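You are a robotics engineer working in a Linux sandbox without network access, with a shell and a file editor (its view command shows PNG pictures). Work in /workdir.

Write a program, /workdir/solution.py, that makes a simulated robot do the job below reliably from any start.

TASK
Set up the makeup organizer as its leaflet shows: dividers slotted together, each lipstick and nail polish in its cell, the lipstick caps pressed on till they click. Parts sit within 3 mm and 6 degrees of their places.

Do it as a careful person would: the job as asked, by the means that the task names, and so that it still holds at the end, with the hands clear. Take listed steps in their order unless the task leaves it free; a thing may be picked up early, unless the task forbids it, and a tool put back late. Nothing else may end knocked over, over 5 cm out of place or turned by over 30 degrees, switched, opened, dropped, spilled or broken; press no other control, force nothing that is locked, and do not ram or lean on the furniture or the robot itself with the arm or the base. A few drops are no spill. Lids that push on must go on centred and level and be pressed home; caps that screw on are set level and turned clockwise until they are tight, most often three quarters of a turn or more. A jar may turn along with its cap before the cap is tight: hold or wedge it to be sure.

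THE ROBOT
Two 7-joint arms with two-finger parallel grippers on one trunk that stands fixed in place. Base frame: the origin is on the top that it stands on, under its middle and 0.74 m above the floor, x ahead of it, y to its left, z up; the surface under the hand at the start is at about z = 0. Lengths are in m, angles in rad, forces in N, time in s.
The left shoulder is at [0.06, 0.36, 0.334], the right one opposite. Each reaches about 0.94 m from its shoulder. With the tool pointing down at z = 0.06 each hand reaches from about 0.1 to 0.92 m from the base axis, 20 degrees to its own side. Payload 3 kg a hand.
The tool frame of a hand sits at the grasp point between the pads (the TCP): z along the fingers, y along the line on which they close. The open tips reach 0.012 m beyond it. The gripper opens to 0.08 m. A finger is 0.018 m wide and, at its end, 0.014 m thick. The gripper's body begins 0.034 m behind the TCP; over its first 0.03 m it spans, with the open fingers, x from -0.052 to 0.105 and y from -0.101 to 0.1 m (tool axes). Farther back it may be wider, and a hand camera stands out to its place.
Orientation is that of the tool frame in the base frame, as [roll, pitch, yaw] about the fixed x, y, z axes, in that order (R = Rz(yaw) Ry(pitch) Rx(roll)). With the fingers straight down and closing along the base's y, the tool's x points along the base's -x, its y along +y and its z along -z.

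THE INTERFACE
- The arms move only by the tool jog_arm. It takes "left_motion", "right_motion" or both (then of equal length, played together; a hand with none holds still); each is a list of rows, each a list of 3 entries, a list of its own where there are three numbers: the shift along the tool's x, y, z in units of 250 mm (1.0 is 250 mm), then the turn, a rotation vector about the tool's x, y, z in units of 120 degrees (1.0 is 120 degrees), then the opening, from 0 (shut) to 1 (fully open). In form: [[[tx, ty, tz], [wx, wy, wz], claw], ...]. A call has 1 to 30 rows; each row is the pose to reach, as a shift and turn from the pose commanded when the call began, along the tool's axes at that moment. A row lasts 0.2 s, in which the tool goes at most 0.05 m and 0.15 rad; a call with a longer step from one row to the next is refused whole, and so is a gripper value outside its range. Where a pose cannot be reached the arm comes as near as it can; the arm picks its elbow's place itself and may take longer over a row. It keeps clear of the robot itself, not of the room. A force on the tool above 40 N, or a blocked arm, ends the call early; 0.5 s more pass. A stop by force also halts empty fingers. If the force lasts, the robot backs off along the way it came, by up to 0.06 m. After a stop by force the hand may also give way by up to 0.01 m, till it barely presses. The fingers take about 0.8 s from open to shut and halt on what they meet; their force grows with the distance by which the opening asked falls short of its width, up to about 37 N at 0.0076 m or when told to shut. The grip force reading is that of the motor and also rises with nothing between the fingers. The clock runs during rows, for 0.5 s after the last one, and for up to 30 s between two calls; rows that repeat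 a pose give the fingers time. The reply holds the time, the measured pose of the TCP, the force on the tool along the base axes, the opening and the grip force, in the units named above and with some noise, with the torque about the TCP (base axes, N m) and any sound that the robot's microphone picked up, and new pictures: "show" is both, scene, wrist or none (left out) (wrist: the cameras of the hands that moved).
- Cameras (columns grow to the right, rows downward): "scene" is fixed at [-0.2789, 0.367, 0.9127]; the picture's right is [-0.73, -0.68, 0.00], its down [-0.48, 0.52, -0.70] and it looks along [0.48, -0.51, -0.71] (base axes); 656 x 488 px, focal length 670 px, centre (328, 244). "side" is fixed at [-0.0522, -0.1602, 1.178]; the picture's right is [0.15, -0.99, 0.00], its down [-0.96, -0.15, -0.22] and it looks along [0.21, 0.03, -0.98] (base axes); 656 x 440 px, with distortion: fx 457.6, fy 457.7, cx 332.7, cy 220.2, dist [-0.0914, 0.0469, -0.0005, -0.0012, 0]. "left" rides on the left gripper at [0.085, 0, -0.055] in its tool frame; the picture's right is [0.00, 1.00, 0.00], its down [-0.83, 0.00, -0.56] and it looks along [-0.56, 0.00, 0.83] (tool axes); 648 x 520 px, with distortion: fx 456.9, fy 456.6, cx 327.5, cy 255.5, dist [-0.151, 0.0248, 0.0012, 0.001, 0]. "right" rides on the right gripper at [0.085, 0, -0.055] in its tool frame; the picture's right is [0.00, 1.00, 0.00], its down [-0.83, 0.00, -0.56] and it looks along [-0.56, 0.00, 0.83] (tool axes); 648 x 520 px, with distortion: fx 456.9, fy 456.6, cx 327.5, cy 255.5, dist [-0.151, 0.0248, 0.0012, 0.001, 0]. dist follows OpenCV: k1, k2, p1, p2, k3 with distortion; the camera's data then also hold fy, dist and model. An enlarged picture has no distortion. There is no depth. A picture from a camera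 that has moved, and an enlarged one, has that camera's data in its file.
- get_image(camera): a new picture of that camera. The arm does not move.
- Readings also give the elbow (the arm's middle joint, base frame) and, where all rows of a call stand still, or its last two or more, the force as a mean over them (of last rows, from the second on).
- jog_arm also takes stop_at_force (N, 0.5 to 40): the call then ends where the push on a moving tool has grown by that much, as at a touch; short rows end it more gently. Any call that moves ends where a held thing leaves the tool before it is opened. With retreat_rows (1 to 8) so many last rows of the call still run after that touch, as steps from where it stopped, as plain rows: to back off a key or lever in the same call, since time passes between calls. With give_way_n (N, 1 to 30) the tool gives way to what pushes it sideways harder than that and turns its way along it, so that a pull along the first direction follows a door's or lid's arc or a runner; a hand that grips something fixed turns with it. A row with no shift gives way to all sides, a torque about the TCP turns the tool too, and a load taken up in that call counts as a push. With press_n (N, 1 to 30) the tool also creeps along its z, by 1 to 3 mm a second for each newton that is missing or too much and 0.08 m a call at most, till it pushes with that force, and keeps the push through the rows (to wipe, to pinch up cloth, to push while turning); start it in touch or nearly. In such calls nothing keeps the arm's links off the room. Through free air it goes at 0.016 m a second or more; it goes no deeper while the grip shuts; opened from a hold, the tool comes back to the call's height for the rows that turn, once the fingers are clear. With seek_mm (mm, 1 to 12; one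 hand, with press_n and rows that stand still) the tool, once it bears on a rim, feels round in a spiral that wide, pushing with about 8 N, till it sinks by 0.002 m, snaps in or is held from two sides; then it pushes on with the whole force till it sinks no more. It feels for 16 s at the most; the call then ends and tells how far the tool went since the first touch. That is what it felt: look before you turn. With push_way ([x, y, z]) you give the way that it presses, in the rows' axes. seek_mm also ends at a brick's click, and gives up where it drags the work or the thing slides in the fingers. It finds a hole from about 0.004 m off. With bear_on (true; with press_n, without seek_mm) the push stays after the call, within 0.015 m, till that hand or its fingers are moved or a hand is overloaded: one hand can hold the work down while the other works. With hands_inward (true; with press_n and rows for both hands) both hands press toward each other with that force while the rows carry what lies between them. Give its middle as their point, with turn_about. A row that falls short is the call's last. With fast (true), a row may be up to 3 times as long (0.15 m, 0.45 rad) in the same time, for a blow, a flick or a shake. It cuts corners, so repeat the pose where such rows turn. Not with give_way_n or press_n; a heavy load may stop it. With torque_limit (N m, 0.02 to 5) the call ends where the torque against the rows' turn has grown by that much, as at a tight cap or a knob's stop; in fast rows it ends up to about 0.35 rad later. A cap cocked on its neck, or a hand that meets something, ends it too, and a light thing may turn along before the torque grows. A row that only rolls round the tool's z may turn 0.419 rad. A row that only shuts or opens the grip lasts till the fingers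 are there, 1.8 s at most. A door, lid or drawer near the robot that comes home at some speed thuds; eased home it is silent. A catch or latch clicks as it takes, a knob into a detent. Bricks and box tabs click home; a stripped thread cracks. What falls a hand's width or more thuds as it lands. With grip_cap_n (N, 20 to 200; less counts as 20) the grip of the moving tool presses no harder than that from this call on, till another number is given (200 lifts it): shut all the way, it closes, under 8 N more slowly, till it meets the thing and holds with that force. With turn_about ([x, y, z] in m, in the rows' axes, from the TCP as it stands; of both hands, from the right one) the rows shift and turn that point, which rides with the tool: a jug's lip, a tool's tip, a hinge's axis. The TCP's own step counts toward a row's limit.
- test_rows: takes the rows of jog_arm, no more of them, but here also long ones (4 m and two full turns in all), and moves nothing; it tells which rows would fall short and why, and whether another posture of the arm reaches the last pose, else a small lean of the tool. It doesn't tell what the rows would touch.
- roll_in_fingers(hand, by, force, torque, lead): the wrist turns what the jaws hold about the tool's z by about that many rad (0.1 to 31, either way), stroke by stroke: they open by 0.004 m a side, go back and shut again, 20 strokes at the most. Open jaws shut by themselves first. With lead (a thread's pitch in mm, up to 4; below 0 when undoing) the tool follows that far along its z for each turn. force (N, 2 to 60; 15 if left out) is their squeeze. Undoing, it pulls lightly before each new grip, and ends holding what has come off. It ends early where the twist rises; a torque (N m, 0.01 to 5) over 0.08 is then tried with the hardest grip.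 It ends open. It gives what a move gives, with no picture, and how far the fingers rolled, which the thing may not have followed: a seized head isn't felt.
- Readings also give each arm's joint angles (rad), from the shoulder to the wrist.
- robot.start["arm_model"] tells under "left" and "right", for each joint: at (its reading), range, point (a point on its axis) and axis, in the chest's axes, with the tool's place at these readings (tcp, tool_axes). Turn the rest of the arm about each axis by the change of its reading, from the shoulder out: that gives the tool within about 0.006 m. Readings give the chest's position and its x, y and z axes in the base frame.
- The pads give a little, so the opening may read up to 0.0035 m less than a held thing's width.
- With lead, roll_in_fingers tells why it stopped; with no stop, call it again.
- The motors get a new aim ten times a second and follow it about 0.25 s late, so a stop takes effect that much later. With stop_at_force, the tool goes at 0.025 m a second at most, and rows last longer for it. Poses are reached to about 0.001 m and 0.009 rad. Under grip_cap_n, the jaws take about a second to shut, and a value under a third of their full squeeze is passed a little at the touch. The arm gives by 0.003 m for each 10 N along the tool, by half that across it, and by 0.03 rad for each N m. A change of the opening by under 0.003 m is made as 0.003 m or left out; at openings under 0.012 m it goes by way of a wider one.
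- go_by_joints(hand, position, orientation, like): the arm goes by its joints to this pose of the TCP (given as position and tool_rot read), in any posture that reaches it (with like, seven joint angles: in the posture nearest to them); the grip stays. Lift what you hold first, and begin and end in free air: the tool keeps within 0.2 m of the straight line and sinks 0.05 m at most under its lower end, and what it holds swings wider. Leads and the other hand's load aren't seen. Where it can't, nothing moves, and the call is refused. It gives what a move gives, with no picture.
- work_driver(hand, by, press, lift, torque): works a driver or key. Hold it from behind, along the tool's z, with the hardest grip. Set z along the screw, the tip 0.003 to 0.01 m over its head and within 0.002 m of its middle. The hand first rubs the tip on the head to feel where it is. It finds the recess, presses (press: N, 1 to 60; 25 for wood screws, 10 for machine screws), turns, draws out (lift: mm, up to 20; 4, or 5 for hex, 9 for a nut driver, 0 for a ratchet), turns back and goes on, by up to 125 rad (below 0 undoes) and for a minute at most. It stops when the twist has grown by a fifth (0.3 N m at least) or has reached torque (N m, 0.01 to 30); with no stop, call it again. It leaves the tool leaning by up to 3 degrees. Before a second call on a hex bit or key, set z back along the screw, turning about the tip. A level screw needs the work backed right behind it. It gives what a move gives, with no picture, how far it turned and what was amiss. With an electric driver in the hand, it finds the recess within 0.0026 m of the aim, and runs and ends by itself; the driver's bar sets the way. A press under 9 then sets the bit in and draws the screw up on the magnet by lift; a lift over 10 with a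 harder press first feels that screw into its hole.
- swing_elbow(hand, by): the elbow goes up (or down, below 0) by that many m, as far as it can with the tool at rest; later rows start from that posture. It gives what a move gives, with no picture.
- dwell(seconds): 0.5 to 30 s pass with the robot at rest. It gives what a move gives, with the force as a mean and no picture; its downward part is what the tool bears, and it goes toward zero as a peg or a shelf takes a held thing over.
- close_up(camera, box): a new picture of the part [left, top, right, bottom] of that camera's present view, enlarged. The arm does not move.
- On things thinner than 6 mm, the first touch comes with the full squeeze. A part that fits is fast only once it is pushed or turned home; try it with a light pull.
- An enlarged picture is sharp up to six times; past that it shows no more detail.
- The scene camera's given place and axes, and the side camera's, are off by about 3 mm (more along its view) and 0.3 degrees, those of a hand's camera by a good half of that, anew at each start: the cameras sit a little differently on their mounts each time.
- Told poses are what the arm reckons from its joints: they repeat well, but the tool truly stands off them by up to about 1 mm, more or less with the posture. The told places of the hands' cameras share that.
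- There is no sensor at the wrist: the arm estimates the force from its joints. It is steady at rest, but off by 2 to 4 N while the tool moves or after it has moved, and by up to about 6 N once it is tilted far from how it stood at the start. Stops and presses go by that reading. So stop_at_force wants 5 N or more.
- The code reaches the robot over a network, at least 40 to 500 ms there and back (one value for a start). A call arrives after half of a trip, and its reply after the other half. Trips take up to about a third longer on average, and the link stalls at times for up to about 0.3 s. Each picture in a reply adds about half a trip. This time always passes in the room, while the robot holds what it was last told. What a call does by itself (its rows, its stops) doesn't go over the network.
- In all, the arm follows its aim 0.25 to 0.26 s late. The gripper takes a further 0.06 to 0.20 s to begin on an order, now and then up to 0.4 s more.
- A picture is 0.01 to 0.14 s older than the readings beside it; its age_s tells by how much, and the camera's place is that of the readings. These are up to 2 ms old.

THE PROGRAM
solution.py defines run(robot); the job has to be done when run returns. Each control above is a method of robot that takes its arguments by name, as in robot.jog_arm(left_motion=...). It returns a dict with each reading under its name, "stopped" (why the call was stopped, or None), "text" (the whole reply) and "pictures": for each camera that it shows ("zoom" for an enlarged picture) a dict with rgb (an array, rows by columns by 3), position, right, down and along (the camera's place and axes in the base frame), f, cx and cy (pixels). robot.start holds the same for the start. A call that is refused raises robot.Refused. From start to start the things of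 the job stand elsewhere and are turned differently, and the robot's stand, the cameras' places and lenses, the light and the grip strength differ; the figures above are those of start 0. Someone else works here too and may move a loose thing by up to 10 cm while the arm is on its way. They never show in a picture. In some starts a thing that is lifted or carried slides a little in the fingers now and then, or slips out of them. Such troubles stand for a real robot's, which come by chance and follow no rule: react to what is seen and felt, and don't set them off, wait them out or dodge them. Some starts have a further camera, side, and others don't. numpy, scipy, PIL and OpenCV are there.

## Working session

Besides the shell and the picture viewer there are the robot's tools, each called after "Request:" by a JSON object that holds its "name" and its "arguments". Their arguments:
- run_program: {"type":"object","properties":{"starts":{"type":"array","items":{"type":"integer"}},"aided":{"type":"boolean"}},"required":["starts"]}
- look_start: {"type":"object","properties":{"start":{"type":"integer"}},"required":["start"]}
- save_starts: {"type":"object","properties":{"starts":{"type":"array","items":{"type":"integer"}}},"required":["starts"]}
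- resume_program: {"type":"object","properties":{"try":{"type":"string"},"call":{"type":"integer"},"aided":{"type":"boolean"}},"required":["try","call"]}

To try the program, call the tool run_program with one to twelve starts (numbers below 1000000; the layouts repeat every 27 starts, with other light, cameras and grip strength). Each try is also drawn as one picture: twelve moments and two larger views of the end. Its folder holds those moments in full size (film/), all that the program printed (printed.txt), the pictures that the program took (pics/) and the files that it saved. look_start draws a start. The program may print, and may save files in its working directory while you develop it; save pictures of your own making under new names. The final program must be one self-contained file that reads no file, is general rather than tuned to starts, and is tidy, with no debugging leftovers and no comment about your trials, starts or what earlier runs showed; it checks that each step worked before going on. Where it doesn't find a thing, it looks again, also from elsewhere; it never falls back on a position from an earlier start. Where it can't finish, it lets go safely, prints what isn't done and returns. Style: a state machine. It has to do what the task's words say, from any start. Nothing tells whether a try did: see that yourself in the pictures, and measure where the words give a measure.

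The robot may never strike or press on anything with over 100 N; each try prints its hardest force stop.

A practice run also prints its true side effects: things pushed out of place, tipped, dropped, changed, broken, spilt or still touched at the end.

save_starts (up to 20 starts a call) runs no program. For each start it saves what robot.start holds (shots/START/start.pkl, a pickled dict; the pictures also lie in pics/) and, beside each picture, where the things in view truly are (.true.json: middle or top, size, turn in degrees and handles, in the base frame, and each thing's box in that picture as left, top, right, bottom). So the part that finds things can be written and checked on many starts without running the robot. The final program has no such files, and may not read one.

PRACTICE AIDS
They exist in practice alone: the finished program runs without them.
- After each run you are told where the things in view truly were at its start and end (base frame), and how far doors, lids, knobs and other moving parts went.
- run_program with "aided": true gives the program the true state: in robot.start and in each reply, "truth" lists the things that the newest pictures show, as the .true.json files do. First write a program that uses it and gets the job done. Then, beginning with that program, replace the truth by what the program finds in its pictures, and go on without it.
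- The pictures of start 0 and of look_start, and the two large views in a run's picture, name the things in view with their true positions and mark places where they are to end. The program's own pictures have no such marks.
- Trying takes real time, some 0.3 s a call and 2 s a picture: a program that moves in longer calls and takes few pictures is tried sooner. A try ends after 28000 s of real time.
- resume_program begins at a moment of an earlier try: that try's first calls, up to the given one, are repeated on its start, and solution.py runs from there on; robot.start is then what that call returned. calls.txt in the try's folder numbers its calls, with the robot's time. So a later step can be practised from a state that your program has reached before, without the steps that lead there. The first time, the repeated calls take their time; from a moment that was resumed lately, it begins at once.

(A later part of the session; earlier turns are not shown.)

```bash
cd /workdir/dev; cat src/h_job.py
```

```text
# ---------------------------------------------------------------- the job

OVERVIEW = [(0.4, 0.22), (0.15, -0.04), (0.45, -0.1), (0.3, -0.3), (0.2, -0.56), (0.55, -0.55)]
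SEARCH_GRID = np.array([(x, y) for x in (0.1, 0.33, 0.56) for y in (-0.7, -0.42, -0.14, 0.14, 0.42)])
CALIBRATION_VIEWS = [(0.17, 0, 0), (0.33, 34, 90), (0.2, 60, 180), (0.2, -12, 270), (0.3, 62, 0), (0.17, 34, 180),
                     (0.3, -8, 90)]
FAST, SLOW, CREEP = 15 * MM, 3 * MM, 1 * MM
ENTRY, LONG_SLIDE = 34 * MM, 8 * MM
NUDGES = np.array([(0, 0), (1, 0), (-1, 0), (0, 1), (0, -1), (2, 0), (-2, 0)])
TRAY_HALVES = [[(x, -0.044, 0), (x + 0.09, 0.044, 0.06)] for x in (-0.09, 0)]
MOST_SETBACKS, MOST_REPEATS, MOST_PICKS = 60, 12, 10


def is_large(change):
    return norm(change[:3]) > 15 * MM or norm(change[3:]) > 12 * DEG


class Job:
    """A state machine: each state is a method that does one step and returns the next state."""

    def __init__(self, robot):
        self.table = Table()
        self.driver = Driver(robot, self.table)
        self.room = self.driver.room
        self.places = leaflet_places(self.table)
        self.place = self.arm = self.grasp = self.target = self.view = self.wedged = None
        self.setbacks, self.picks, self.examinations = (collections.Counter() for _ in range(3))
        self.misses = self.approaches = 0
        self.inspected = False

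    def run(self):
        """Any error counts as a setback, so that the robot is never left standing with a part in its hand."""
        state = self.survey
        while state:
            try:
                state = state()
            except Exception as setback:
                print("setback:", setback)
                self.setbacks[str(setback)] += 1
                hopeless = self.setbacks.total() > MOST_SETBACKS or self.setbacks[str(setback)] > MOST_REPEATS
                state = self.give_up if hopeless else self.recover

    # ---- looking

    def planner(self):
        return Planner(self.room, self.driver.shunned)

    def look(self, arm):
        self.view = self.driver.picture(arm)
        self.table.update([self.view])
        return self.view

    def view_of(self, point, distance, arms, pitches=(34, 22, 46, 10), yaws=CIRCLE[::2]):
        """Bring a camera to look at a point and take a picture, or return None."""
        balls, options = self.room.obstacles(), []
        for rank, pitch in enumerate(pitches):
            for arm, yaw in itertools.product(arms, yaws):
                pose = viewing_pose(point, distance, yaw, pitch * DEG)
                if min(self.room.hand_gap(pose, FULL_OPENING, balls), self.room.hand_height(pose, 0) - 0.04) > 0.02:
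                    found = self.room.best_posture(arm, [pose], shun=self.driver.shunned)
                    if found:
                        options.append((found[0] + 0.3 * rank + 0.1 * abs(found[1] - arm.joints).max(), arm, found[1]))
            if any(option[0] < 0.3 * rank + 0.6 for option in options):
                break
        for _, arm, joints in sorted(options, key=lambda option: option[0])[:3]:
            if self.driver.try_to_bring(arm, joints):
                return self.driver.picture(arm)
        return None

    def survey(self):
        left, right = self.driver.arms
        for arm in self.driver.arms:
            self.driver.jog(arm, above(arm.aim, max(0, 0.35 - arm.pose[Z, 3])))
        views = [self.view_of((x, y, 0), 0.46, [left if y > -0.2 else right]) for x, y in OVERVIEW]
        views = [view for view in views if view]
        self.table.update(views)
        self.table.find_wall(views)
        return self.choose

    def calibrate(self):
        tray = self.table.tray
        arm = next(arm for arm in self.driver.arms[::-1] if not arm.calibrated)
        views = [self.view_of(tray.middle, distance, [arm], (pitch, (pitch + 34) / 2),
                              heading(tray.pose[:3, X]) + np.radians([yaw, yaw - 35, yaw + 35]))
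                 for distance, pitch, yaw in CALIBRATION_VIEWS]
        views = [view for view in views if view]
        self.table.find_front(tray, views)
        arm.calibrated = calibrate(arm, views, self.table) < 1.8 * MM
        if not arm.calibrated:
            arm.mount_error = np.eye(4)
            self.table.update(views[-1:])
            raise Setback("the views of the tray disagree")
        return self.choose

    def search(self):
        """Look for what is lost, near where it was first, and each time from other places and with other turns."""
        table, random = self.table, np.random.default_rng(self.setbacks.total())
        near = [thing.last_seen[:2, 3] for thing in table.lost() if thing.last_seen is not None]
        spots = sorted(SEARCH_GRID + random.uniform(-0.06, 0.06, SEARCH_GRID.shape),
                       key=lambda spot: norm(spot - (near[0] if near else OVERVIEW[2])))
        for count, (x, y) in enumerate(near + spots):
            view = self.view_of((x, y, 0), 0.42, self.driver.arms, yaws=random.choice(CIRCLE, 7, replace=False))
            if view:
                table.update([view])
            for part in table.lost() if view and table.tray.pose is not None else ():
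                clues = [patch[0] for patch in table.patches(part, [view])[:2]] + [(x, y, 0.02)] * (count < len(near))
                for clue in clues:
                    if part in table.parts and part.pose is None:
                        self.look_around(part, clue, random.choice(CIRCLE))
            if not table.lost():
                return self.choose
        raise Setback("not found: " + ", ".join(thing.name for thing in table.lost()))

    def look_around(self, part, point, yaw):
        """Look at a point from three sides for a part that may have fallen there."""
        yaws = yaw + np.radians([0, 20, -20, 40])
        views = [self.view_of(point, 0.27, self.driver.arms, (8, 18), yaws + side * DEG) for side in (0, 120, 240)]
        views = [view for view in views if view]
        self.table.update(views)
        if len(views) > 1 and part.pose is None:
            places = [place for place in self.places
                      if place.kind == part.kind and place.is_ready() and not (place.is_done() or place.occupant())]
            self.table.find_fallen(part, views, point, [place.poses()[0] for place in places])
            if part.pose is not None and any(place.holds(part) for place in places):
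                part.put_on(self.table.tray, part.pose)

    def examine(self):
        """Look at one end of a cap, to learn which is the open one. Where that fails twice, move it into the open."""
        cap = self.unexamined_caps()[0]
        self.examinations[cap] += 1
        if self.examinations[cap] > 2:
            del self.examinations[cap]
            planner = self.planner()
            pick = planner.relay_pick([cap], None) or planner.clearing_pick([cap])
            if pick:
                return self.begin(pick, None)
            cap.lose()
            raise Setback("a cap can be neither seen nor taken")
        view = self.view_of(cap.middle, 0.19, self.driver.arms, (-4, 6, -14),
                            heading(cap.pose[:3, Z]) + np.radians([0, 180, 25, -25, 155, -155]))
        if view:
            self.table.update([view])
            if self.confirm(cap, [view]):
                self.table.find_mouth(cap, view)
            if cap.examined:
                del self.examinations[cap]
            else:
                self.driver.shunned.append((view.arm.name, view.arm.joints))
        return self.choose

    def unexamined_caps(self):
        return [part for part in self.table.parts if part.kind == CAP and not part.examined]

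    def confirm(self, thing, views):
        """Measure a resting thing. Tells whether the views show it; it is lost if they show that it is not there."""
        table, believed = self.table, thing.pose
        if believed is not None:
            if table.measure(thing, views) > FAIR_FIT:
                return True
            likeness, sights = table.settle(thing, views, 6 * MM)
            if likeness > FAIR_LIKENESS and sights > 0.15:
                return True
            thing.pose = believed
            if judge(thing, views, table.known(thing))[1] < 0.3:
                return False
            thing.lose()
        raise Setback("the %s is not where it was" % thing.name)

    def look_closely(self, arm, thing):
        """Measure a resting thing, after what it rests on, from where the hand is. Tells whether it was seen."""
        view = self.look(arm)
        if thing.base is not None:
            self.confirm(thing.base, [view])
        return self.confirm(thing, [view]) and self.confirm(thing, [self.driver.close_up(view, thing.skin)])

    def look_at_load(self, view):
        arm = view.arm
        self.table.measure_held(arm.load, self.driver.close_up(view, arm.load.skin))

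    # ---- one part

    def choose(self):
        table = self.table
        if table.lost():
            return self.search
        if not all(arm.calibrated for arm in self.driver.arms):
            return self.calibrate
        self.place = place = next((place for place in self.places if not place.is_done()), None)
        if self.arm and self.arm.load:
            self.place = place if place and self.arm.load in place.parts else None
            return self.carry
        if self.unchecked_dividers():
            return self.check_seating
        for self.place in self.places:
            if self.place.kind == CAP and self.place.occupant():
                return self.press
        self.place, placed = place, [other.occupant() for other in self.places]
        for stray in table.strays():
            return self.fetch([stray], place if place and stray in place.parts and stray.kind != CAP else None)
        if not self.inspected and (place is None or any(part not in placed for part in table.riders(table.tray))):
            return self.inspect
        if place is None:
            return self.finish
        if place.kind == CAP and self.unexamined_caps():
            return self.examine
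        return self.fetch([part for part in place.parts if part in table.parts and part not in placed], place)

    def fetch(self, things, place):
        """Go for one of the things; where none can be taken, not even at a second thought, draw one out first."""
        pick, place = self.next_pick(things, place)
        if pick:
            return self.begin(pick, place)
        self.wedged = next((thing for thing in things if thing.base is None and self.picks[thing] < MOST_PICKS), None)
        if self.wedged and not self.driver.shunned:
            return self.draw_out
        self.driver.shunned.clear()
        self.inspected = False
        raise Setback("no way to take the " + things[0].name)

    def begin(self, pick, place):
        if self.picks[pick.grasp.thing] >= MOST_PICKS:
            raise Setback("the %s has been taken too often" % pick.grasp.thing.name)
        self.arm, self.grasp, self.target, self.place = pick.reach.arm, pick.grasp, pick.reach, place
        self.approaches += 1
        if self.approaches % 4 == 0 and self.grasp.thing.base is None:
            self.grasp.thing.lose()
            return self.search
        return self.approach

    def next_pick(self, things, place):
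        """What to take next, and the place that it is for: None if it only has to be moved aside."""
        planner = self.planner()
        pick = place and place.kind not in (LONG, SHORT) and planner.early_pick(self.places, things)
        if pick and self.picks[pick.grasp.thing] < 3:
            return pick, None
        pick = (place and planner.direct_pick(things, place)) or planner.relay_pick(things, place)
        if pick:
            return pick, place
        return planner.clearing_pick(things), None

    def draw_out(self):
        """Pin a part that leaves the fingers no room with their tips, and draw it a little way into the open."""
        driver, thing = self.driver, self.wedged
        reach, step = self.planner().draw(thing) or (None, None)
        if reach is None:
            thing.lose()
            raise Setback("no way to take the " + thing.name)
        arm = self.arm = reach.arm
        self.picks[thing] += 1
        driver.set_opening(arm, 0)
        driver.bring(arm, reach.joints)
        self.look_closely(arm, thing)
        if driver.feel(arm, above(reach.pose, 5 * MM), SLOW, 12):
            self.sink(reach.pose, -5 * MM, 5)
            driver.feel(arm, shift(*step) @ arm.aim, SLOW, 15)
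        self.rise(arm)
        thing.lose()
        return self.search

    def approach(self):
        """Come down to the part in two stages, and aim anew at each."""
        driver, table, arm, grasp, thing = self.driver, self.table, self.arm, self.grasp, self.grasp.thing
        grip = inverse(thing.pose) @ grasp.pose
        driver.set_opening(arm, grasp.opening)
        driver.bring(arm, self.target.joints)
        pose, low = grasp.pose, thing.balls()[:, Z].max() + 12 * MM - self.room.hand_height(grasp.pose, 0)
        for height in (min(max(low, 35 * MM), HOVER), None):
            if not self.look_closely(arm, thing) and not height:
                driver.shunned.append((arm.name, self.target.joints))
                raise Setback("the %s could not be seen" % thing.name)
            for other in table.known(table.leaflet, thing):
                if height and other.base is None and norm(other.middle - thing.middle) < 0.1:
                    table.measure(other, showing(other, [self.view]))
            change, pose = twist_between(pose, thing.pose @ grip), thing.pose @ grip
            if (is_large(change) or (thing.kind == CAP and self.place and not thing.examined)
                    or self.room.hand_gap(pose, grasp.opening, self.room.obstacles()) < 1.2 * MM):
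                raise Setback("things near the %s have moved" % thing.name)
            driver.jog(arm, above(pose, arm.aim[Z, 3] - pose[Z, 3], self.target.way), FAST)
            if height and not driver.feel(arm, above(pose, height, self.target.way), SLOW, 12):
                driver.shunned.append((arm.name, self.target.joints))
                raise Setback("the hand met something above the " + thing.name)
        self.grasp = grasp._replace(pose=pose)
        return self.take

    def take(self):
        driver, arm, grasp, thing = self.driver, self.arm, self.grasp, self.grasp.thing
        if not driver.feel(arm, grasp.pose, SLOW, 12):
            driver.shunned.append((arm.name, self.target.joints))
            raise Setback("the hand met something on its way to the " + thing.name)
        if thing.lies_flat:
            self.sink(grasp.pose, -4.5 * MM, 5)
        driver.set_opening(arm, 0)
        if not max(grasp.width - 4.5 * MM, 0.6 * MM) < arm.gap < grasp.width + 2 * MM:
            driver.set_opening(arm, grasp.opening)
            raise Setback("the fingers did not close on the " + thing.name)
        miss = twist_between(arm.pose, grasp.pose)
        thing.base, thing.examined = arm, thing.examined and not thing.is_divider
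        thing.local = thing.hold = twist_pose(miss * (1, 0, 1, 0, 1, 0)) @ grasp.hold
        arm.load, arm.held_gap, self.inspected = thing, arm.gap, False
        self.misses = self.approaches = 0
        self.picks[thing] += 1
        self.rise(arm)
        return self.carry

    def rise(self, arm):
        start, way = arm.aim, self.target.way if self.target and self.target.arm is arm else UP
        self.driver.jog(arm, above(start, 30 * MM, way), SLOW)
        self.driver.jog(arm, above(start, HOVER, way), FAST)

    def carry(self):
        arm, place, thing = self.arm, self.place, self.arm.load
        self.look_at_load(self.driver.picture(arm))
        is_loose = norm((thing.hold - self.grasp.hold)[:3, 3]) > LONG_SLIDE and not thing.is_divider
        planner, grasp = self.planner(), self.grasp._replace(hold=thing.hold)
        self.target = place and self.misses < len(NUDGES) and not is_loose and planner.put_in(arm, grasp, place)
        state = self.insert if self.target else self.set_down
        self.target = (self.target or (not is_loose and planner.put_aside(arm, grasp, place)[1])
                       or planner.put_as_taken(arm, grasp))
        if self.target is None:
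            raise Setback("no way to put down the " + thing.name)
        self.driver.bring(arm, self.target.joints)
        return state

    def aim_at_place(self, views):
        """Measure the held thing and its place in more pictures. Gives the tool pose at which it is in place."""
        place, thing, tray = self.place, self.arm.load, self.table.tray
        is_close = bool(views)
        views.append(self.look(self.arm))
        self.confirm(tray, views)
        if is_close:
            foot = apply(place.nearest_pose(thing), thing.shape.skin[thing.shape.skin[:, Z] < 20 * MM])
            views.append(self.driver.close_up(views[-1], np.concatenate([thing.skin, foot])))
            self.table.measure_held(thing, views[-1])
        else:
            self.look_at_load(views[-1])
        if not self.confirm(place.lipstick or tray, views) and is_close:
            self.driver.shunned.append((self.arm.name, self.target.joints))
            raise Setback("the place of the %s could not be seen" % thing.name)
        seat = place.nearest_pose(thing) @ inverse(thing.local)
        if is_large(twist_between(self.target.pose, above(seat, place.release_height))):
            raise Setback("the place of the %s has moved" % thing.name)
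        return seat

    def slot_entry(self, seat):
        """Tool poses that dip one end of the long divider into its slot, lay it against the wall, and level it."""
        thing = self.arm.load
        end = np.sign(thing.local[X, X]) * thing.shape.bounds[1, X]
        corner = seat @ thing.local @ shift(x=end)
        return [corner @ shift(x=np.sign(end) * outward * MM, z=height * MM) @ turn(Y, rise * MM / (2 * end))
                @ shift(x=-end) @ inverse(thing.local)
                for outward, height, rise in ((-1.5, 30, 8), (-1.5, 18, 8), (1.5, 18, 8), (1.5, 18, 0))]

    def insert(self):
        driver, arm, place, thing, views = self.driver, self.arm, self.place, self.arm.load, []
        seat = self.aim_at_place(views)
        driver.jog(arm, above(seat, arm.aim[Z, 3] - seat[Z, 3]), FAST)
        self.misses += 1
        if not driver.feel(arm, above(seat, ENTRY), SLOW, 12):
            raise Setback("the %s met something above the tray" % thing.name)
        seat = self.aim_at_place(views)
        forward = unit(seat[:3, X] * (1, 1, 0))
        along, across = NUDGES[(self.misses - 1) % len(NUDGES)] * (0.8 if thing.is_divider else 1.5) * MM
        seat = shift(*along * forward + across * np.cross(UP, forward)) @ seat
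        if thing.is_divider:
            self.slot_in(seat)
        else:
            driver.feel(arm, above(seat, ENTRY - 2 * MM), CREEP, 8)
            self.sink(seat, place.release_height or -2.5 * MM, 8)
        goal = place.nearest_pose(thing)
        left = thing.middle[Z] - apply(goal, thing.shape.middle)[Z]
        if (left > (CAP_LOOSE + 2.5 * MM if thing.kind == CAP else 8 * MM)
                or place.miss(thing)[1] > TOLERANCE[place.kind][1]):
            raise Setback("the %s did not go in" % thing.name)
        self.let_go(self.table.tray, goal if thing.is_divider or thing.kind == CAP else above(thing.pose, -left))
        return self.check

    def sink(self, seat, height, force):
        """Lower the hand gently from where it is aimed to a height over its seat. Tells whether it got there."""
        aim = self.arm.aim
        return self.driver.feel(self.arm, above(aim, seat[Z, 3] + height - aim[Z, 3]), CREEP, force)

    def slot_in(self, seat):
        """Lower a divider into its slots, and push it home if it sticks near the bottom."""
        arm = self.arm
        entry = self.slot_entry(seat) if arm.load.kind == LONG else [above(seat, ENTRY - 2 * MM)]
        if all(self.driver.feel(arm, pose, CREEP, 8) for pose in entry):
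            self.sink(seat, -2.5 * MM, 8)
            if 1 * MM < arm.pose[Z, 3] - seat[Z, 3] < 10 * MM:
                self.sink(seat, -5 * MM, 22)

    def set_down(self):
        arm, thing = self.arm, self.arm.load
        self.look_at_load(self.look(arm))
        pose = self.target.pose
        drop = (pose @ thing.local)[Z, 3] + thing.shape.lowest((pose @ thing.local)[:3, :3])
        pose = above(pose, -drop)
        self.driver.feel(arm, above(pose, 6 * MM), SLOW, 12)
        self.driver.feel(arm, above(pose, -1.5 * MM), CREEP, 6)
        self.let_go(None, thing.pose)
        return self.check

    def let_go(self, base, pose):
        arm = self.arm
        arm.load.put_on(base, pose)
        arm.load = None
        self.driver.set_opening(arm, self.grasp.width + RELEASE_PLAY)
        self.rise(arm)

    def check(self):
        self.look_closely(self.arm, self.grasp.thing)
        return self.choose

    def check_seating(self):
        """Look at a divider from the side, since a hand sees it edge on and so cannot tell how deep it sits."""
        divider, tray = self.unchecked_dividers()[0], self.table.tray
        yaws = heading(divider.pose[:3, X]) + np.radians([90, -90, 70, -70, 110, -110, 50, -50, 130, -130])
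        view = self.view_of(divider.middle, 0.2, self.driver.arms, (-4, 6, -12), yaws)
        if view is None:
            raise Setback("no way to look at the " + divider.name)
        self.table.update([view])
        if self.confirm(tray, [view]):
            views = [self.driver.close_up(view, np.concatenate([divider.skin, divider.skin + 0.02 * UP]))]
            if self.table.measure_seating(divider, divider.pose, views) > FAIR_FIT:
                divider.examined = True
                return self.choose
        self.driver.shunned.append((view.arm.name, view.arm.joints))
        raise Setback("the %s could not be seen in its slots" % divider.name)

    def unchecked_dividers(self):
        return [part for part in self.table.riders(self.table.tray) if part.is_divider and not part.examined]

    def press(self):
        """Press a cap that sits loosely on its lipstick home with the shut fingers."""
        driver, place = self.driver, self.place
        cap = place.occupant()
        top = apply(place.poses()[0], (0, 0, cap.shape.bounds[1, Z]))
        reach = self.planner().press(cap, top, self.arm)
        if reach is None:
            driver.shunned.clear()
            raise Setback("no way to press the " + place.name)
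        arm = self.arm = reach.arm
        self.inspected = False
        driver.set_opening(arm, 0)
        driver.bring(arm, reach.joints)
        self.look_closely(arm, cap)
        pose = shift(*(cap.middle - top)[:2]) @ reach.pose
        if is_large(twist_between(reach.pose, pose)):
            raise Setback("the %s has moved" % place.name)
        driver.jog(arm, above(pose, HOVER), FAST)
        clicked = driver.feel(arm, above(pose, 14 * MM), SLOW, 12) and self.push_home(pose)
        self.rise(arm)
        if not clicked:
            raise Setback("the %s did not click" % place.name)
        self.table.parts.remove(cap)
        place.lipstick.become(CAPPED)
        self.look_closely(arm, place.lipstick)
        return self.choose

    def push_home(self, pose):
        """Push down harder step by step, and keep the fingers from drifting sideways. Tells whether it clicked."""
        driver, arm = self.driver, self.arm
        idle = arm.force[Z]
        self.sink(pose, -2 * MM, 5)
        clicked = False
        while arm.aim[Z, 3] > pose[Z, 3] - 14 * MM:
            clicked |= "snap" in driver.reply["text"]
            if arm.force[Z] - idle > (10 if clicked else 31):
                break
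            drift = arm.pose[:2, 3] - pose[:2, 3]
            if not driver.jog(arm, shift(*-0.6 * drift, -1.2 * MM) @ arm.aim, pause=1):
                break
        return clicked or "snap" in driver.reply["text"]

    def inspect(self):
        """Measure all that is in the tray from two sides."""
        tray, sightings = self.table.tray, collections.defaultdict(list)
        for side in (math.pi / 2, -math.pi / 2):
            view = self.view_of(tray.middle, 0.22, self.driver.arms, (16, 26, 34),
                                heading(tray.pose[:3, X]) + side + np.radians([0, -25, 25, -50, 50]))
            if view is None:
                continue
            self.table.update([view])
            self.confirm(tray, [view])
            views = [self.driver.close_up(view, apply(tray.pose, box_corners(np.array([half]))))
                     for half in TRAY_HALVES]
            self.confirm(tray, [view] + views)
            for part in self.table.riders(tray):
                if self.confirm(part, showing(part, views)):
                    sightings[part].append(part.local[:3, 3])
        if not sightings:
            raise Setback("the tray could not be seen")
        for part, places in sightings.items():
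            part.local = make_pose(np.mean(places, 0), part.local[:3, :3])
        self.inspected = True
        return self.choose

    def recover(self):
        for arm in self.driver.arms:
            if self.room.hand_height(arm.pose, arm.opening) < 0.09:
                self.rise(arm)
        return self.choose

    def give_up(self):
        """Put down what is held: on an open place if there is a way to one, else right under the hand."""
        arm, self.place = self.arm, None
            if arm and arm.load:
                self.carry()
                self.set_down()
            if arm and arm.load:
                self.driver.feel(arm, above(arm.aim, -arm.aim[Z, 3]), SLOW, 6)
                self.let_go(None, arm.load.pose)
            self.recover()
        return self.finish

    def finish(self):
        for arm in self.driver.arms:
                self.driver.park(arm)
        for place in self.places:
            if not place.is_done():
                print("not done:", place.name)


def run(robot):
    Job(robot).run()
```

```bash
cd /workdir/dev; cat src/b_arm.py src/c_drive.py
```

```text
# ---------------------------------------------------------------- the arms and what they may hit

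UPPER_ARM = np.array([0.0825, 0, 0.316])
FOREARM = np.array([-0.0825, 0, 0.384])
WRIST_TO_TOOL = np.array([-0.088, 0, 0.207])
PARKED = np.array([-0.8, -0.3, 0.0, 2.35, 0.0, 1.09, -0.3])
READY = np.array([0.2, -0.35, 0.0, 2.4, 0.0, 1.09, 0.0])

# Balls that cover the right arm: link, centre in that link's frame, radius. The left arm mirrors it.
BALLS = np.array([
    (0, 0, 0, -0.30, 0.075), (0, -0.07, 0, -0.29, 0.08), (0, 0, 0, -0.24, 0.068), (0, 0, 0, -0.18, 0.06),
    (0, 0, 0, -0.12, 0.06), (1, 0, -0.08, 0, 0.06), (1, 0, -0.03, 0, 0.062), (1, 0, -0.025, -0.07, 0.06),
    (2, 0, 0.03, 0, 0.062), (2, 0, 0.08, 0, 0.06), (2, 0, 0.025, 0.07, 0.06), (2, 0, 0, 0.12, 0.06),
    (2, 0, 0, 0.17, 0.06), (3, 0, 0, 0.216, 0.06), (3, 0.03, 0.015, 0.265, 0.055),
    (3, 0.0825, 0.06, 0.316, 0.055), (3, 0.0825, 0.02, 0.316, 0.055), (4, 0, -0.02, 0, 0.055),
    (4, 0, -0.06, 0, 0.055), (4, -0.06, -0.01, 0.05, 0.055), (4, -0.0825, 0, 0.1, 0.06),
    (5, 0, 0, -0.22, 0.06), (5, 0, 0.04, -0.175, 0.05), (5, 0, 0.078, -0.125, 0.036),
    (5, 0, 0.088, -0.07, 0.036), (5, 0, 0.075, 0, 0.055), (6, 0, 0, 0, 0.052), (6, -0.085, 0, 0.01, 0.048),
    (6, -0.085, 0, -0.035, 0.05), (7, 0, 0, -0.135, 0.048), (7, 0, 0.075, -0.088, 0.03),
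    (7, 0, -0.075, -0.088, 0.03), (7, 0, 0, -0.08, 0.035), (7, 0, 0.078, -0.058, 0.027),
    (7, 0, -0.078, -0.058, 0.027), (7, 0.087, 0, -0.058, 0.025), (7, -0.025, 0.025, -0.07, 0.035),
    (7, -0.025, -0.025, -0.07, 0.035)])
BALL_LINK, BALL_CENTRE, BALL_RADIUS = BALLS[:, 0].astype(int), BALLS[:, 1:4], BALLS[:, 4]
OWN_PAIRS = np.array([(i, j) for i, j in itertools.combinations(range(len(BALLS)), 2)
                      if (BALL_LINK[i] <= 2 and BALL_LINK[j] >= 5) or (BALL_LINK[i] <= 3 and BALL_LINK[j] >= 6)
                      or (BALL_LINK[i] == 5 and BALL_CENTRE[i, Z] < -0.1 and BALL_CENTRE[j, Z] > -0.1
                          and BALL_LINK[j] == 7)])
TRUNK = np.array([(0.015 - 0.225 * z, 0, z, 0.025) for z in np.arange(0.1, 0.76, 0.03)]
                 + [(x, 0, 0.08, 0.032) for x in (-0.09, -0.05, -0.01, 0.035)] + [(0, 0, 0.025, 0.05)]
                 + [(-0.14, y, 0.82, 0.07) for y in (-0.05, 0, 0.05)])
# The robot keeps an arm further from its own foot, and from all below the other shoulder, than from the other links.
OWN_BERTH = BALL_RADIUS + 0.013 * ((BALL_LINK == 0) & (BALL_CENTRE[:, Z] < -0.2))
OTHER_BERTH = BALL_RADIUS + np.where(BALL_LINK == 0, 0.023, 0.008)
ABOVE_THINGS, ABOVE_LEAFLET = 0.07, 0.27
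ARM_MARGIN = 0.012
HAND_MARGIN = 0.022
JOINT_WEIGHTS = np.array([1, 1, 1, 1, 0.6, 0.6, 0.3])
FULL_OPENING = 0.08


def hand_boxes(opening):
    """The lowest and highest corners of boxes that cover a hand, in its tool frame."""
    half = opening / 2
    return np.array([
        [(-0.032, -0.102, -0.125), (0.032, 0.102, -0.034)],
        [(-0.045, -0.045, -0.21), (0.045, 0.045, -0.1)],
        [(-0.052, -0.05, -0.1), (-0.03, 0.05, -0.043)],
        [(0.03, -0.018, -0.09), (0.09, 0.018, -0.046)],
        [(0.09, -0.018, -0.09), (0.104, 0.018, -0.055)],
        [(-0.009, half, -0.008), (0.009, half + 0.0145, 0.012)],
        [(-0.009, -half - 0.0145, -0.008), (0.009, -half, 0.012)],
        [(-0.0105, half, -0.034), (0.0105, half + 0.026, -0.008)],
        [(-0.0105, -half - 0.026, -0.034), (0.0105, -half, -0.008)]])


def box_corners(boxes):
    picks = np.array(list(itertools.product((0, 1), repeat=3)))
    return boxes[:, picks, np.arange(3)].reshape(-1, 3)


def box_gap(boxes, pose, balls):
    """The least distance between boxes that ride on a pose and balls (x, y, z, radius)."""
    local = (balls[:, :3] - pose[:3, 3]) @ pose[:3, :3]
    reach = 0.04 + balls[:, 3:]
    near = ((local > boxes[:, 0].min(0) - reach) & (local < boxes[:, 1].max(0) + reach)).all(1)
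    if not near.any():
        return 0.04
    local = local[near, None]
    beyond = np.maximum(boxes[:, 0] - local, local - boxes[:, 1])
    distance = norm(np.maximum(beyond, 0)) + np.minimum(beyond.max(-1), 0)
    return min(0.04, (distance - balls[near, 3:]).min())


class Arm:
    """One arm's kinematics, and what it was last told."""

    def __init__(self, name, start):
        model = start["arm_model"][name]
        self.name = name
        self.shoulder = np.array(start["chest position"]) + model["point"][0]
        self.mirror = np.array([1.0, np.sign(model["axis"][0][Z]), 1.0])
        self.limits = np.array(model["range"])
        self.joints = self.pose = self.aim = self.force = self.gap = None
        self.opening = FULL_OPENING
        self.load = self.held_gap = None
        self.mount_error = np.eye(4)
        self.calibrated = False
        self.mat_tint = None

    def read(self, reply):
        name = self.name
        self.joints = np.array(reply[name + "_joint angles"])
        self.pose = make_pose(reply[name + "_position"],
                              Rotation.from_euler("xyz", reply[name + "_tool_rot"]).as_matrix())
        self.force = np.array(reply[name + "_ft_force"])
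        self.gap = reply[name + "_finger_gap"]

    @staticmethod
    def chain(joints):
        """Origins and axes of the links of a right arm, about its shoulder."""
        axes = [np.broadcast_to(np.eye(3), joints.shape[:-1] + (3, 3))]
        for k in range(7):
            axes.append(axes[-1] @ rot(Y if k % 2 else Z, joints[..., k]))
        elbow = axes[3] @ UPPER_ARM
        wrist = elbow + axes[4] @ FOREARM
        return [0 * elbow] * 4 + [elbow, wrist, wrist, wrist + axes[6] @ WRIST_TO_TOOL], axes

    def to_chain(self, pose):
        return (pose[:3, 3] - self.shoulder) * self.mirror, pose[:3, :3] * np.outer(self.mirror, self.mirror)

    def tool_at(self, joints):
        origins, axes = self.chain(joints)
        poses = np.tile(np.eye(4), joints.shape[:-1] + (1, 1))
        poses[..., :3, :3] = axes[7] * np.outer(self.mirror, self.mirror)
        poses[..., :3, 3] = origins[7] * self.mirror + self.shoulder
        return poses

    def ball_centres(self, joints):
        origins, axes = self.chain(joints)
        origins, axes = np.stack(origins, -2)[..., BALL_LINK, :], np.stack(axes, -3)[..., BALL_LINK, :, :]
        return (origins + (axes @ BALL_CENTRE[:, :, None])[..., 0]) * self.mirror + self.shoulder

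    def balls(self, joints=None):
        return np.column_stack([self.ball_centres(self.joints if joints is None else joints), BALL_RADIUS])

    def joint_room(self, joints):
        return np.minimum(joints - self.limits[:, 0], self.limits[:, 1] - joints).min(-1)

    def postures(self, pose):
        """The joint angles that reach a pose, for a sweep of the last joint."""
        position, rotation = self.to_chain(pose)
        q7 = np.arange(self.limits[6, 0], self.limits[6, 1], 0.04)
        hand = rotation @ rot(Z, -q7)
        wrist = position - hand @ WRIST_TO_TOOL
        upper, fore = norm(UPPER_ARM), norm(FOREARM)
        bend = (norm(wrist) ** 2 - upper ** 2 - fore ** 2) / (2 * upper * fore)
        q4 = (np.arccos(np.clip(bend, -1, 1)) + math.atan2(UPPER_ARM[X], UPPER_ARM[Z])
              - math.atan2(FOREARM[X], FOREARM[Z]))
        in_forearm = rot(Y, -q4) @ UPPER_ARM + FOREARM
        in_hand = np.einsum("nji,nj->ni", hand, wrist)
        sine = -in_hand[:, Y] / in_forearm[:, X]
        valid = (abs(bend) < 1) & (abs(sine) < 1)
        hand, q4, q7, in_forearm, in_hand, sine = (a[valid] for a in (hand, q4, q7, in_forearm, in_hand, sine))
        found = []
        for q5 in (np.arcsin(sine), wrap(math.pi - np.arcsin(sine))):
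            q6 = wrap(np.arctan2(in_forearm[:, X] * np.cos(q5), in_forearm[:, Z])
                      - np.arctan2(in_hand[:, X], in_hand[:, Z]))
            axes = hand @ rot(Y, -q6) @ rot(Z, -q5) @ rot(Y, -q4)
            q1 = np.arctan2(axes[:, Y, Z], axes[:, X, Z])
            q2 = np.arccos(np.clip(axes[:, Z, Z], -1, 1))
            q3 = np.arctan2(axes[:, Z, Y], -axes[:, Z, X])
            found.append(np.column_stack([q1, q2, q3, q4, q5, q6, q7]))
            found.append(np.column_stack([wrap(q1 + math.pi), -q2, wrap(q3 + math.pi), q4, q5, q6, q7]))
        found = np.concatenate(found)
        return found[self.joint_room(found) > 0]

    def follow(self, joints, pose):
        """The least change of these postures that brings the tool to a nearby pose, and which got there."""
        position, rotation = self.to_chain(pose)
        for _ in range(4):
            origins, axes = self.chain(joints)
            error = np.hstack([position - origins[7],
                               Rotation.from_matrix(rotation @ axes[7].transpose(0, 2, 1)).as_rotvec()])
            lines = np.stack([axes[k + 1][..., Y if k % 2 else Z] for k in range(7)], 1)
            levers = origins[7][:, None] - np.stack(origins[1:], 1)
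            jacobian = np.concatenate([np.cross(lines, levers), lines], 2)
            normal = jacobian.transpose(0, 2, 1) @ jacobian + 1e-5 * np.eye(6)
            joints = joints + (jacobian @ np.linalg.solve(normal, error[..., None]))[..., 0]
        return joints, norm(error) < 0.002

    def strain(self, joints):
        """How awkward postures are: twisted, stretched or near the end of a joint's range."""
        return (0.4 * abs(joints[..., 2]) + 0.4 * abs(joints[..., 4]) + 0.08 * abs(joints[..., 6] + 0.4)
                + 6 * np.maximum(0.25 - self.joint_room(joints), 0) + 1.5 * np.maximum(1.2 - joints[..., 3], 0)
                + 2 * np.maximum(0.35 - joints[..., 5], 0) + 1.5 * np.maximum(abs(joints[..., 0]) - 1.9, 0))

    def is_near(self, joints, distance):
        """Whether all links are within a distance of where they are in a posture."""
        return norm(self.ball_centres(joints) - self.ball_centres(self.joints)).max() < distance


class Room:
    """Distances between the robot and everything else."""

    def __init__(self, arms, table):
        self.arms, self.table = arms, table

    def other(self, arm):
        return next(a for a in self.arms if a is not arm)

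    @property
    def floor(self):
        """How low a hand may go: it stays high until the leaflet has been found."""
        return ABOVE_LEAFLET if self.table.leaflet.pose is None else 0.0

    def obstacles(self, *but):
        """The trunk, the arms' feet and the surfaces of all things that are not in a hand, as balls."""
        fixed = np.concatenate([TRUNK] + [arm.balls()[BALL_LINK == 0] for arm in self.arms]) + (0, 0, 0, 6 * MM)
        return np.concatenate([fixed] + [thing.balls() for thing in self.table.known(*but)
                                         if thing.base not in self.arms])

    def hand_gap(self, pose, opening, balls):
        """The least distance of a hand from the balls and the edge of the work space."""
        boxes = hand_boxes(opening)
        corners = apply(pose, box_corners(boxes))
        return min(box_gap(boxes, pose, balls), self.table.inside(corners).min())

    def hand_height(self, pose, opening):
        return apply(pose, box_corners(hand_boxes(opening)))[:, Z].min() - self.floor

    def arm_gap(self, arm, joints, other_joints=None):
        """For each posture, the least distance of the links from the robot itself and from the room."""
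        centres = arm.ball_centres(joints)
        first, second = OWN_PAIRS.T
        gaps = [norm(centres[:, first] - centres[:, second]) - OWN_BERTH[first] - OWN_BERTH[second]]
        centres, radii = centres[:, BALL_LINK >= 2], BALL_RADIUS[BALL_LINK >= 2]
        links = BALL_LINK[BALL_LINK >= 2] < 7
        balls = np.concatenate([TRUNK + (0, 0, 0, 8 * MM), self.other(arm).balls(other_joints)])
        balls[len(TRUNK):, 3] = OTHER_BERTH
        flat = centres.reshape(-1, 3)
        squares = (flat ** 2).sum(1)[:, None] + (balls[:, :3] ** 2).sum(1) - 2 * flat @ balls[:, :3].T
        gaps.append((np.sqrt(np.maximum(squares, 0)) - balls[:, 3]).min(1).reshape(len(joints), -1) - radii)
        lowest = np.maximum(ABOVE_THINGS, self.floor * (centres[:, links, X] > 0.3))
        gaps.append(centres[:, links, Z] - radii[links] - lowest)
        gaps.append(self.table.inside(centres) - radii + 0.015)
        if self.table.leaflet.pose is not None:
            gaps.append(self.table.leaflet.distance(centres[:, links]) - radii[links] - 0.005)
        return np.concatenate(gaps, 1).min(1)

    def best_posture(self, arm, poses, other_joints=PARKED, shun=()):
        """The easiest way for an arm to run straight through the poses: (cost, first joints) or None.

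        The last pose is the tightest, so the search begins there and works back.
        """
        joints = arm.postures(poses[-1])
        cost = arm.strain(joints)
        order = np.argsort(cost)[arm.joint_room(joints[np.argsort(cost)]) > 0.04]
        if not len(order):
            return None
        joints, cost = joints[order], cost[order]
        gap = self.arm_gap(arm, joints, other_joints)
        keep = np.flatnonzero(gap > ARM_MARGIN)
        keep = keep[::max(1, len(keep) // 24)]
        joints, cost, gap = joints[keep], cost[keep], gap[keep]
        for later, earlier in zip(poses[:0:-1], poses[-2::-1]):
            for pose in line_between(later, earlier, 0.04):
                if not len(joints):
                    return None
                moved, arrived = arm.follow(joints, pose)
                gap = np.minimum(gap, self.arm_gap(arm, moved, other_joints))
                keep = (arrived & (gap > ARM_MARGIN) & (arm.joint_room(moved) > 0.03)
                        & (abs(moved - joints).max(1) < 0.6))
                joints, cost, gap = moved[keep], np.maximum(cost, arm.strain(moved))[keep], gap[keep]
        cost = cost + 40 * np.maximum(0.04 - gap, 0)
        shun = [bad for name, bad in shun if name == arm.name]
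        failures = sum(norm(twist_between(arm.tool_at(bad), poses[0]) * np.repeat([1, 0.1], 3)) < 0.03 for bad in shun)
        cost += failures if failures < 3 else np.inf
        for bad in shun:
            cost[abs(joints - bad).max(1) < 0.25] = np.inf
        if not np.isfinite(cost).any():
            return None
        return cost.min(), joints[cost.argmin()]


class Route:
    """A search for a way through free air from where an arm is to a posture. Each attempt gives another way."""

    def __init__(self, room, arm, goal, attempt):
        self.room, self.arm, self.attempt = room, arm, attempt
        self.balls = room.obstacles()
        self.ends = np.array([arm.joints, goal])
        poses = [arm.tool_at(joints) for joints in self.ends]
        self.end_places = np.array([pose[:3, 3] for pose in poses])
        self.end_arm_gaps = room.arm_gap(arm, self.ends)
        self.end_hand_gaps = np.array([self.hand_gap(pose) for pose in poses])

    def hand_gap(self, pose):
        load, opening = self.arm.load, max(self.arm.opening, self.arm.gap)
        gap = min(self.room.hand_gap(pose, opening, self.balls), self.room.hand_height(pose, opening) - 0.03)
        return gap if load is None else min(gap, load.gap_to(pose @ load.local, self.balls))

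    def is_clear(self, start, end):
        """Whether the arm can go between two postures with all joints turning evenly.

        Only near the two ends of the route may it come as close to anything as it is there.
        """
        count = max(3, math.ceil(abs(end - start).max() / 0.04))
        joints = np.linspace(start, end, count)
        needed = (self.end_arm_gaps + 0.01 * norm(joints[:, None] - self.ends)).min(1)
        if (self.room.arm_gap(self.arm, joints) < np.minimum(needed, ARM_MARGIN + 0.005) - 0.002).any():
            return False
        poses = self.arm.tool_at(joints)
        places = poses[:, :3, 3]
        if places[:, Z].min() < min(places[0, Z], places[-1, Z]) - 0.035:
            return False
        needed = (self.end_hand_gaps + 0.15 * norm(places[:, None] - self.end_places)).min(1)
        return all(self.hand_gap(pose) > min(least, HAND_MARGIN) - 0.002 for pose, least in zip(poses, needed))

    def raised(self, joints):
        """A posture and those that bring the hand straight up from it."""
        arm, chain = self.arm, [joints]
        for rise in (0.03, 0.05, 0.07):
            higher, arrived = arm.follow(chain[-1][None], shift(z=rise) @ arm.tool_at(chain[-1]))
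            if not (arrived[0] and arm.joint_room(higher[0]) > 0.02 and self.is_clear(chain[-1], higher[0])):
                break
            chain.append(higher[0])
        return chain

    def steps(self):
        """The postures to go through, each a short way from the last, or None. A load is kept low."""
        corners = self.find()
        if corners is None:
            return None
        path, stride = [self.ends[0]], (0.9, 0.6, 1.4)[self.attempt % 3]
        for corner in corners:
            count = math.ceil(norm((corner - path[-1]) * JOINT_WEIGHTS) / stride)
            path += list(np.linspace(path[-1], corner, count + 1)[1:])
        for k in 2 * list(range(1, len(path) - 1)) if self.arm.load and not self.attempt else ():
            path[k] = self.lowered(*path[k - 1:k + 2])
        return path[1:]

    def lowered(self, before, joints, after):
        pose = self.arm.tool_at(joints)
        excess = pose[Z, 3] - self.end_places[:, Z].min()
        for share in (1, 0.6, 0.3) if excess > 0.01 else ():
            (lower,), (arrived,) = self.arm.follow(joints[None], above(pose, -share * excess))
            if (arrived and self.arm.strain(lower) < self.arm.strain(joints) + 0.3
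                    and self.is_clear(before, lower) and self.is_clear(lower, after)):
                return lower
        return joints

    def find(self):
        start, goal = self.ends
        if self.attempt > 1 and self.is_clear(start, READY) and self.is_clear(READY, goal):
            return [READY, goal]
        if self.is_clear(start, goal):
            return [goal]
        trees = [[(joints, k - 1) for k, joints in enumerate(self.raised(end))] for end in self.ends]
        random, limits = np.random.default_rng(self.attempt), self.arm.limits
        grown = trees
        for count in range(500):
            for tree in grown:
                facing = trees[tree is trees[0]]
                nearest = self.nearest(facing, tree[-1][0])
                if self.is_clear(tree[-1][0], facing[nearest][0]):
                    path = self.branch(tree, len(tree) - 1)[::-1] + self.branch(facing, nearest)
                    return self.shorten(path if tree is trees[0] else path[::-1])
            middle = (READY, start, goal, start + (goal - start) * random.random())[count % 4]
            aim = np.clip(middle + random.normal(0, min(0.02 * count, 0.7), 7), *(limits + (0.1, -0.1)).T)
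            grown = [tree for tree in trees if self.grow(tree, aim)]
        return None

    def grow(self, tree, aim):
        nearest = self.nearest(tree, aim)
        origin = tree[nearest][0]
        for reach in (1.2, 0.4):
            joints = origin + (aim - origin) * min(1, reach / max(norm(aim - origin), 1e-6))
            if self.arm.tool_at(joints)[Z, 3] > 0.15 and self.is_clear(origin, joints):
                tree.append((joints, nearest))
                return True
        return False

    @staticmethod
    def nearest(tree, joints):
        return int(norm((np.array([node[0] for node in tree]) - joints) * JOINT_WEIGHTS).argmin())

    @staticmethod
    def branch(tree, index):
        found = []
        while index >= 0:
            joints, index = tree[index]
            found.append(joints)
        return found

    def shorten(self, path):
        kept, index = [], 0
        while index < len(path) - 1:
            index = next((k for k in range(len(path) - 1, index + 1, -1) if self.is_clear(path[index], path[k])),
                         index + 1)
            kept.append(path[index])
        return kept


# ---------------------------------------------------------------- moving and taking pictures

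CAMERA_MOUNT = shift(0.085, 0, -0.055) @ turn(Y, -34.2 * DEG) @ turn(Z, 90 * DEG)
ROW_SHIFT, ROW_TURN, MOST_ROWS = 0.25, 120 * DEG, 30
FINE_PIXEL = 0.12 * MM


class Driver:
    """The robot's controls, in terms of poses."""

    def __init__(self, robot, table):
        self.robot = robot
        self.arms = [Arm(name, robot.start) for name in ("left", "right")]
        self.room = Room(self.arms, table)
        self.shunned = []
        self.reply = None
        self.take(robot.start)
        for arm in self.arms:
            arm.aim = arm.pose

    def take(self, reply):
        self.reply = reply
        for arm in self.arms:
            arm.read(reply)
        for arm in self.arms:
            if arm.load is not None and arm.gap < 0.4 * arm.held_gap:
                dropped, arm.load, arm.aim = arm.load, None, arm.pose
                dropped.lose()
                raise Setback("the %s slipped out of the fingers" % dropped.name)

    @staticmethod
    def rows(arm, twists):
        return [[(twist[:3] / ROW_SHIFT).tolist(), (twist[3:] / ROW_TURN).tolist(), arm.opening / FULL_OPENING]
                for twist in twists]

    def jog(self, arm, goal, step=0.03, pause=0, **options):
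        """Move straight to a pose, so far in each row. Tells whether the hand arrived."""
        twist = twist_between(arm.aim, goal)
        count = max(1, math.ceil(max(norm(twist[:3]) / step, norm(twist[3:]) / 0.12)))
        if count + pause > MOST_ROWS:
            return (self.jog(arm, arm.aim @ twist_pose(twist / 2), step, **options)
                    and self.jog(arm, goal, step, pause, **options))
        twists = [twist * min(k / count, 1) for k in range(1, count + pause + 1)]
        self.take(self.robot.jog_arm(**{arm.name + "_motion": self.rows(arm, twists)}, **options))
        text = self.reply["text"]
        arrived = not self.reply["stopped"] and "out of reach" not in text
        if "on the row's line" in text:
            done = twist_between(arm.aim, arm.pose)[:3] @ twist[:3] / max(norm(twist[:3]) ** 2, 1e-12)
            arm.aim = arm.aim @ twist_pose(twist * np.clip(done, 0, 1))
        else:
            arm.aim = goal if arrived else arm.pose
        return arrived

    def feel(self, arm, goal, step, force):
        """Move slowly towards a pose till something pushes back. Tells whether the hand got there."""
        return self.jog(arm, goal, step, stop_at_force=force)

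    def set_opening(self, arm, opening, **options):
        arm.opening = float(np.clip(opening, 0, FULL_OPENING))
        self.jog(arm, arm.aim, pause=2, **options)

    def travel(self, arm, joints):
        """Go through free air to a posture."""
        for attempt in range(3):
            if arm.is_near(joints, 2 * MM):
                return
            steps = Route(self.room, arm, joints, attempt).steps()
            if steps is None:
                break
            if all(self.go_by_joints(arm, step) for step in steps):
                return
        self.shunned.append((arm.name, joints))
        raise Setback("the %s arm found no way" % arm.name)

    def go_by_joints(self, arm, joints):
        """Go to a nearby posture; where the robot will not, lead the tool the same way. Tells whether it is there."""
        pose = arm.tool_at(joints)
        try:
            self.take(self.robot.go_by_joints(
                hand=arm.name, position=pose[:3, 3].tolist(), like=joints.tolist(),
                orientation=Rotation.from_matrix(pose[:3, :3]).as_euler("xyz").tolist()))
            arrived = not self.reply["stopped"] and norm(arm.pose[:3, 3] - pose[:3, 3]) < 5 * MM
            arm.aim = pose if arrived else arm.pose
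        except self.robot.Refused:
            arrived = all(self.jog(arm, between) for between in arm.tool_at(np.linspace(arm.joints, joints, 4)[1:]))
        return arrived and arm.is_near(joints, 0.06)

    def park(self, arm):
        if not arm.is_near(PARKED, 0.06):
            self.travel(arm, PARKED)

    def bring(self, arm, joints):
        """Get the other arm out of the way, then go to a posture."""
        self.park(self.room.other(arm))
        self.travel(arm, joints)

    def try_to_bring(self, arm, joints):
        load = arm.load
        try:
            self.bring(arm, joints)
        except Setback:
            if arm.load is not load:
                raise
            return False
        return True

    def picture(self, arm):
        return self.view(arm, self.robot.get_image(camera=arm.name)["pictures"][arm.name])

    def close_up(self, view, points):
        """An enlarged picture of the part of a view, just taken, that holds these points."""
        pixels = np.clip(view.project(points), 0, view.size)
        low, high = pixels.min(0), pixels.max(0)
        share = max(((high - low + 30) / view.size).max(), FINE_PIXEL / view.pixel_size(points.mean(0)))
        half = view.size / 2 * min(share, 1)
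        middle = np.clip((low + high) / 2, half, view.size - half)
        box = np.concatenate([middle - half, middle + half]).round().astype(int).tolist()
        return self.view(view.arm, self.robot.close_up(camera=view.arm.name, box=box)["pictures"]["zoom"])

    def view(self, arm, data):
        return View(data, arm, np.concatenate([TRUNK, arm.balls()[BALL_LINK <= 1], self.room.other(arm).balls()]))


def viewing_pose(point, distance, yaw, pitch):
    """The tool pose at which the hand's camera looks at a point; at 34 degrees of pitch it looks straight down."""
    rotation = (turn(Z, yaw) @ TOOL_DOWN @ turn(Y, pitch) @ CAMERA_MOUNT)[:3, :3]
    return make_pose(point, rotation) @ shift(z=-distance) @ inverse(CAMERA_MOUNT)
```

```bash
cd /workdir; awk '$2>730 && $2<1000' runs/030_start133/calls.txt | cut -c1-100 | paste - - - | column -t | head -70; ls runs/030_start133/pics | sed -n '540,712p' | grep png | tr '\n' ' '
```

```text
657_right.png 664_left.png 668_left.png 670_left.png 673_left.png 678_right.png 681_right.png 686_right.png 690_right.png 694_right.png 698_right.png 703_left.png 705_left.png 712_right.png 716_right.png 719_right.png 721_right.png 726_right.png 733_left.png 736_left.png 740_left.png 745_right.png 747_right.png 750_right.png 754_right.png 762_left.png 770_right.png 772_right.png 778_left.png 780_left.png 784_right.png 790_left.png 792_left.png 797_right.png 801_left.png 803_left.png 805_left.png 810_right.png 813_right.png 815_right.png 818_right.png 820_right.png 824_right.png 828_right.png 832_right.png 835_right.png 840_left.png 843_left.png 847_right.png 852_left.png 856_left.png 859_left.png 861_left.png 866_right.png 869_right.png 873_right.png 876_right.png 879_right.png 883_right.png 889_right.png 894_right.png 901_left.png 906_right.png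 910_left.png 913_left.png 920_right.png 925_left.png 928_left.png 930_left.png 935_right.png 937_right.png 939_right.png 942_right.png 944_right.png 949_right.png 952_right.png 957_left.png 960_left.png 965_right.png 970_right.png 974_right.png 979_left.png 984_left.png 987_left.png 990_left.png 995_right.png 998_right.png bash: column: command not found
```

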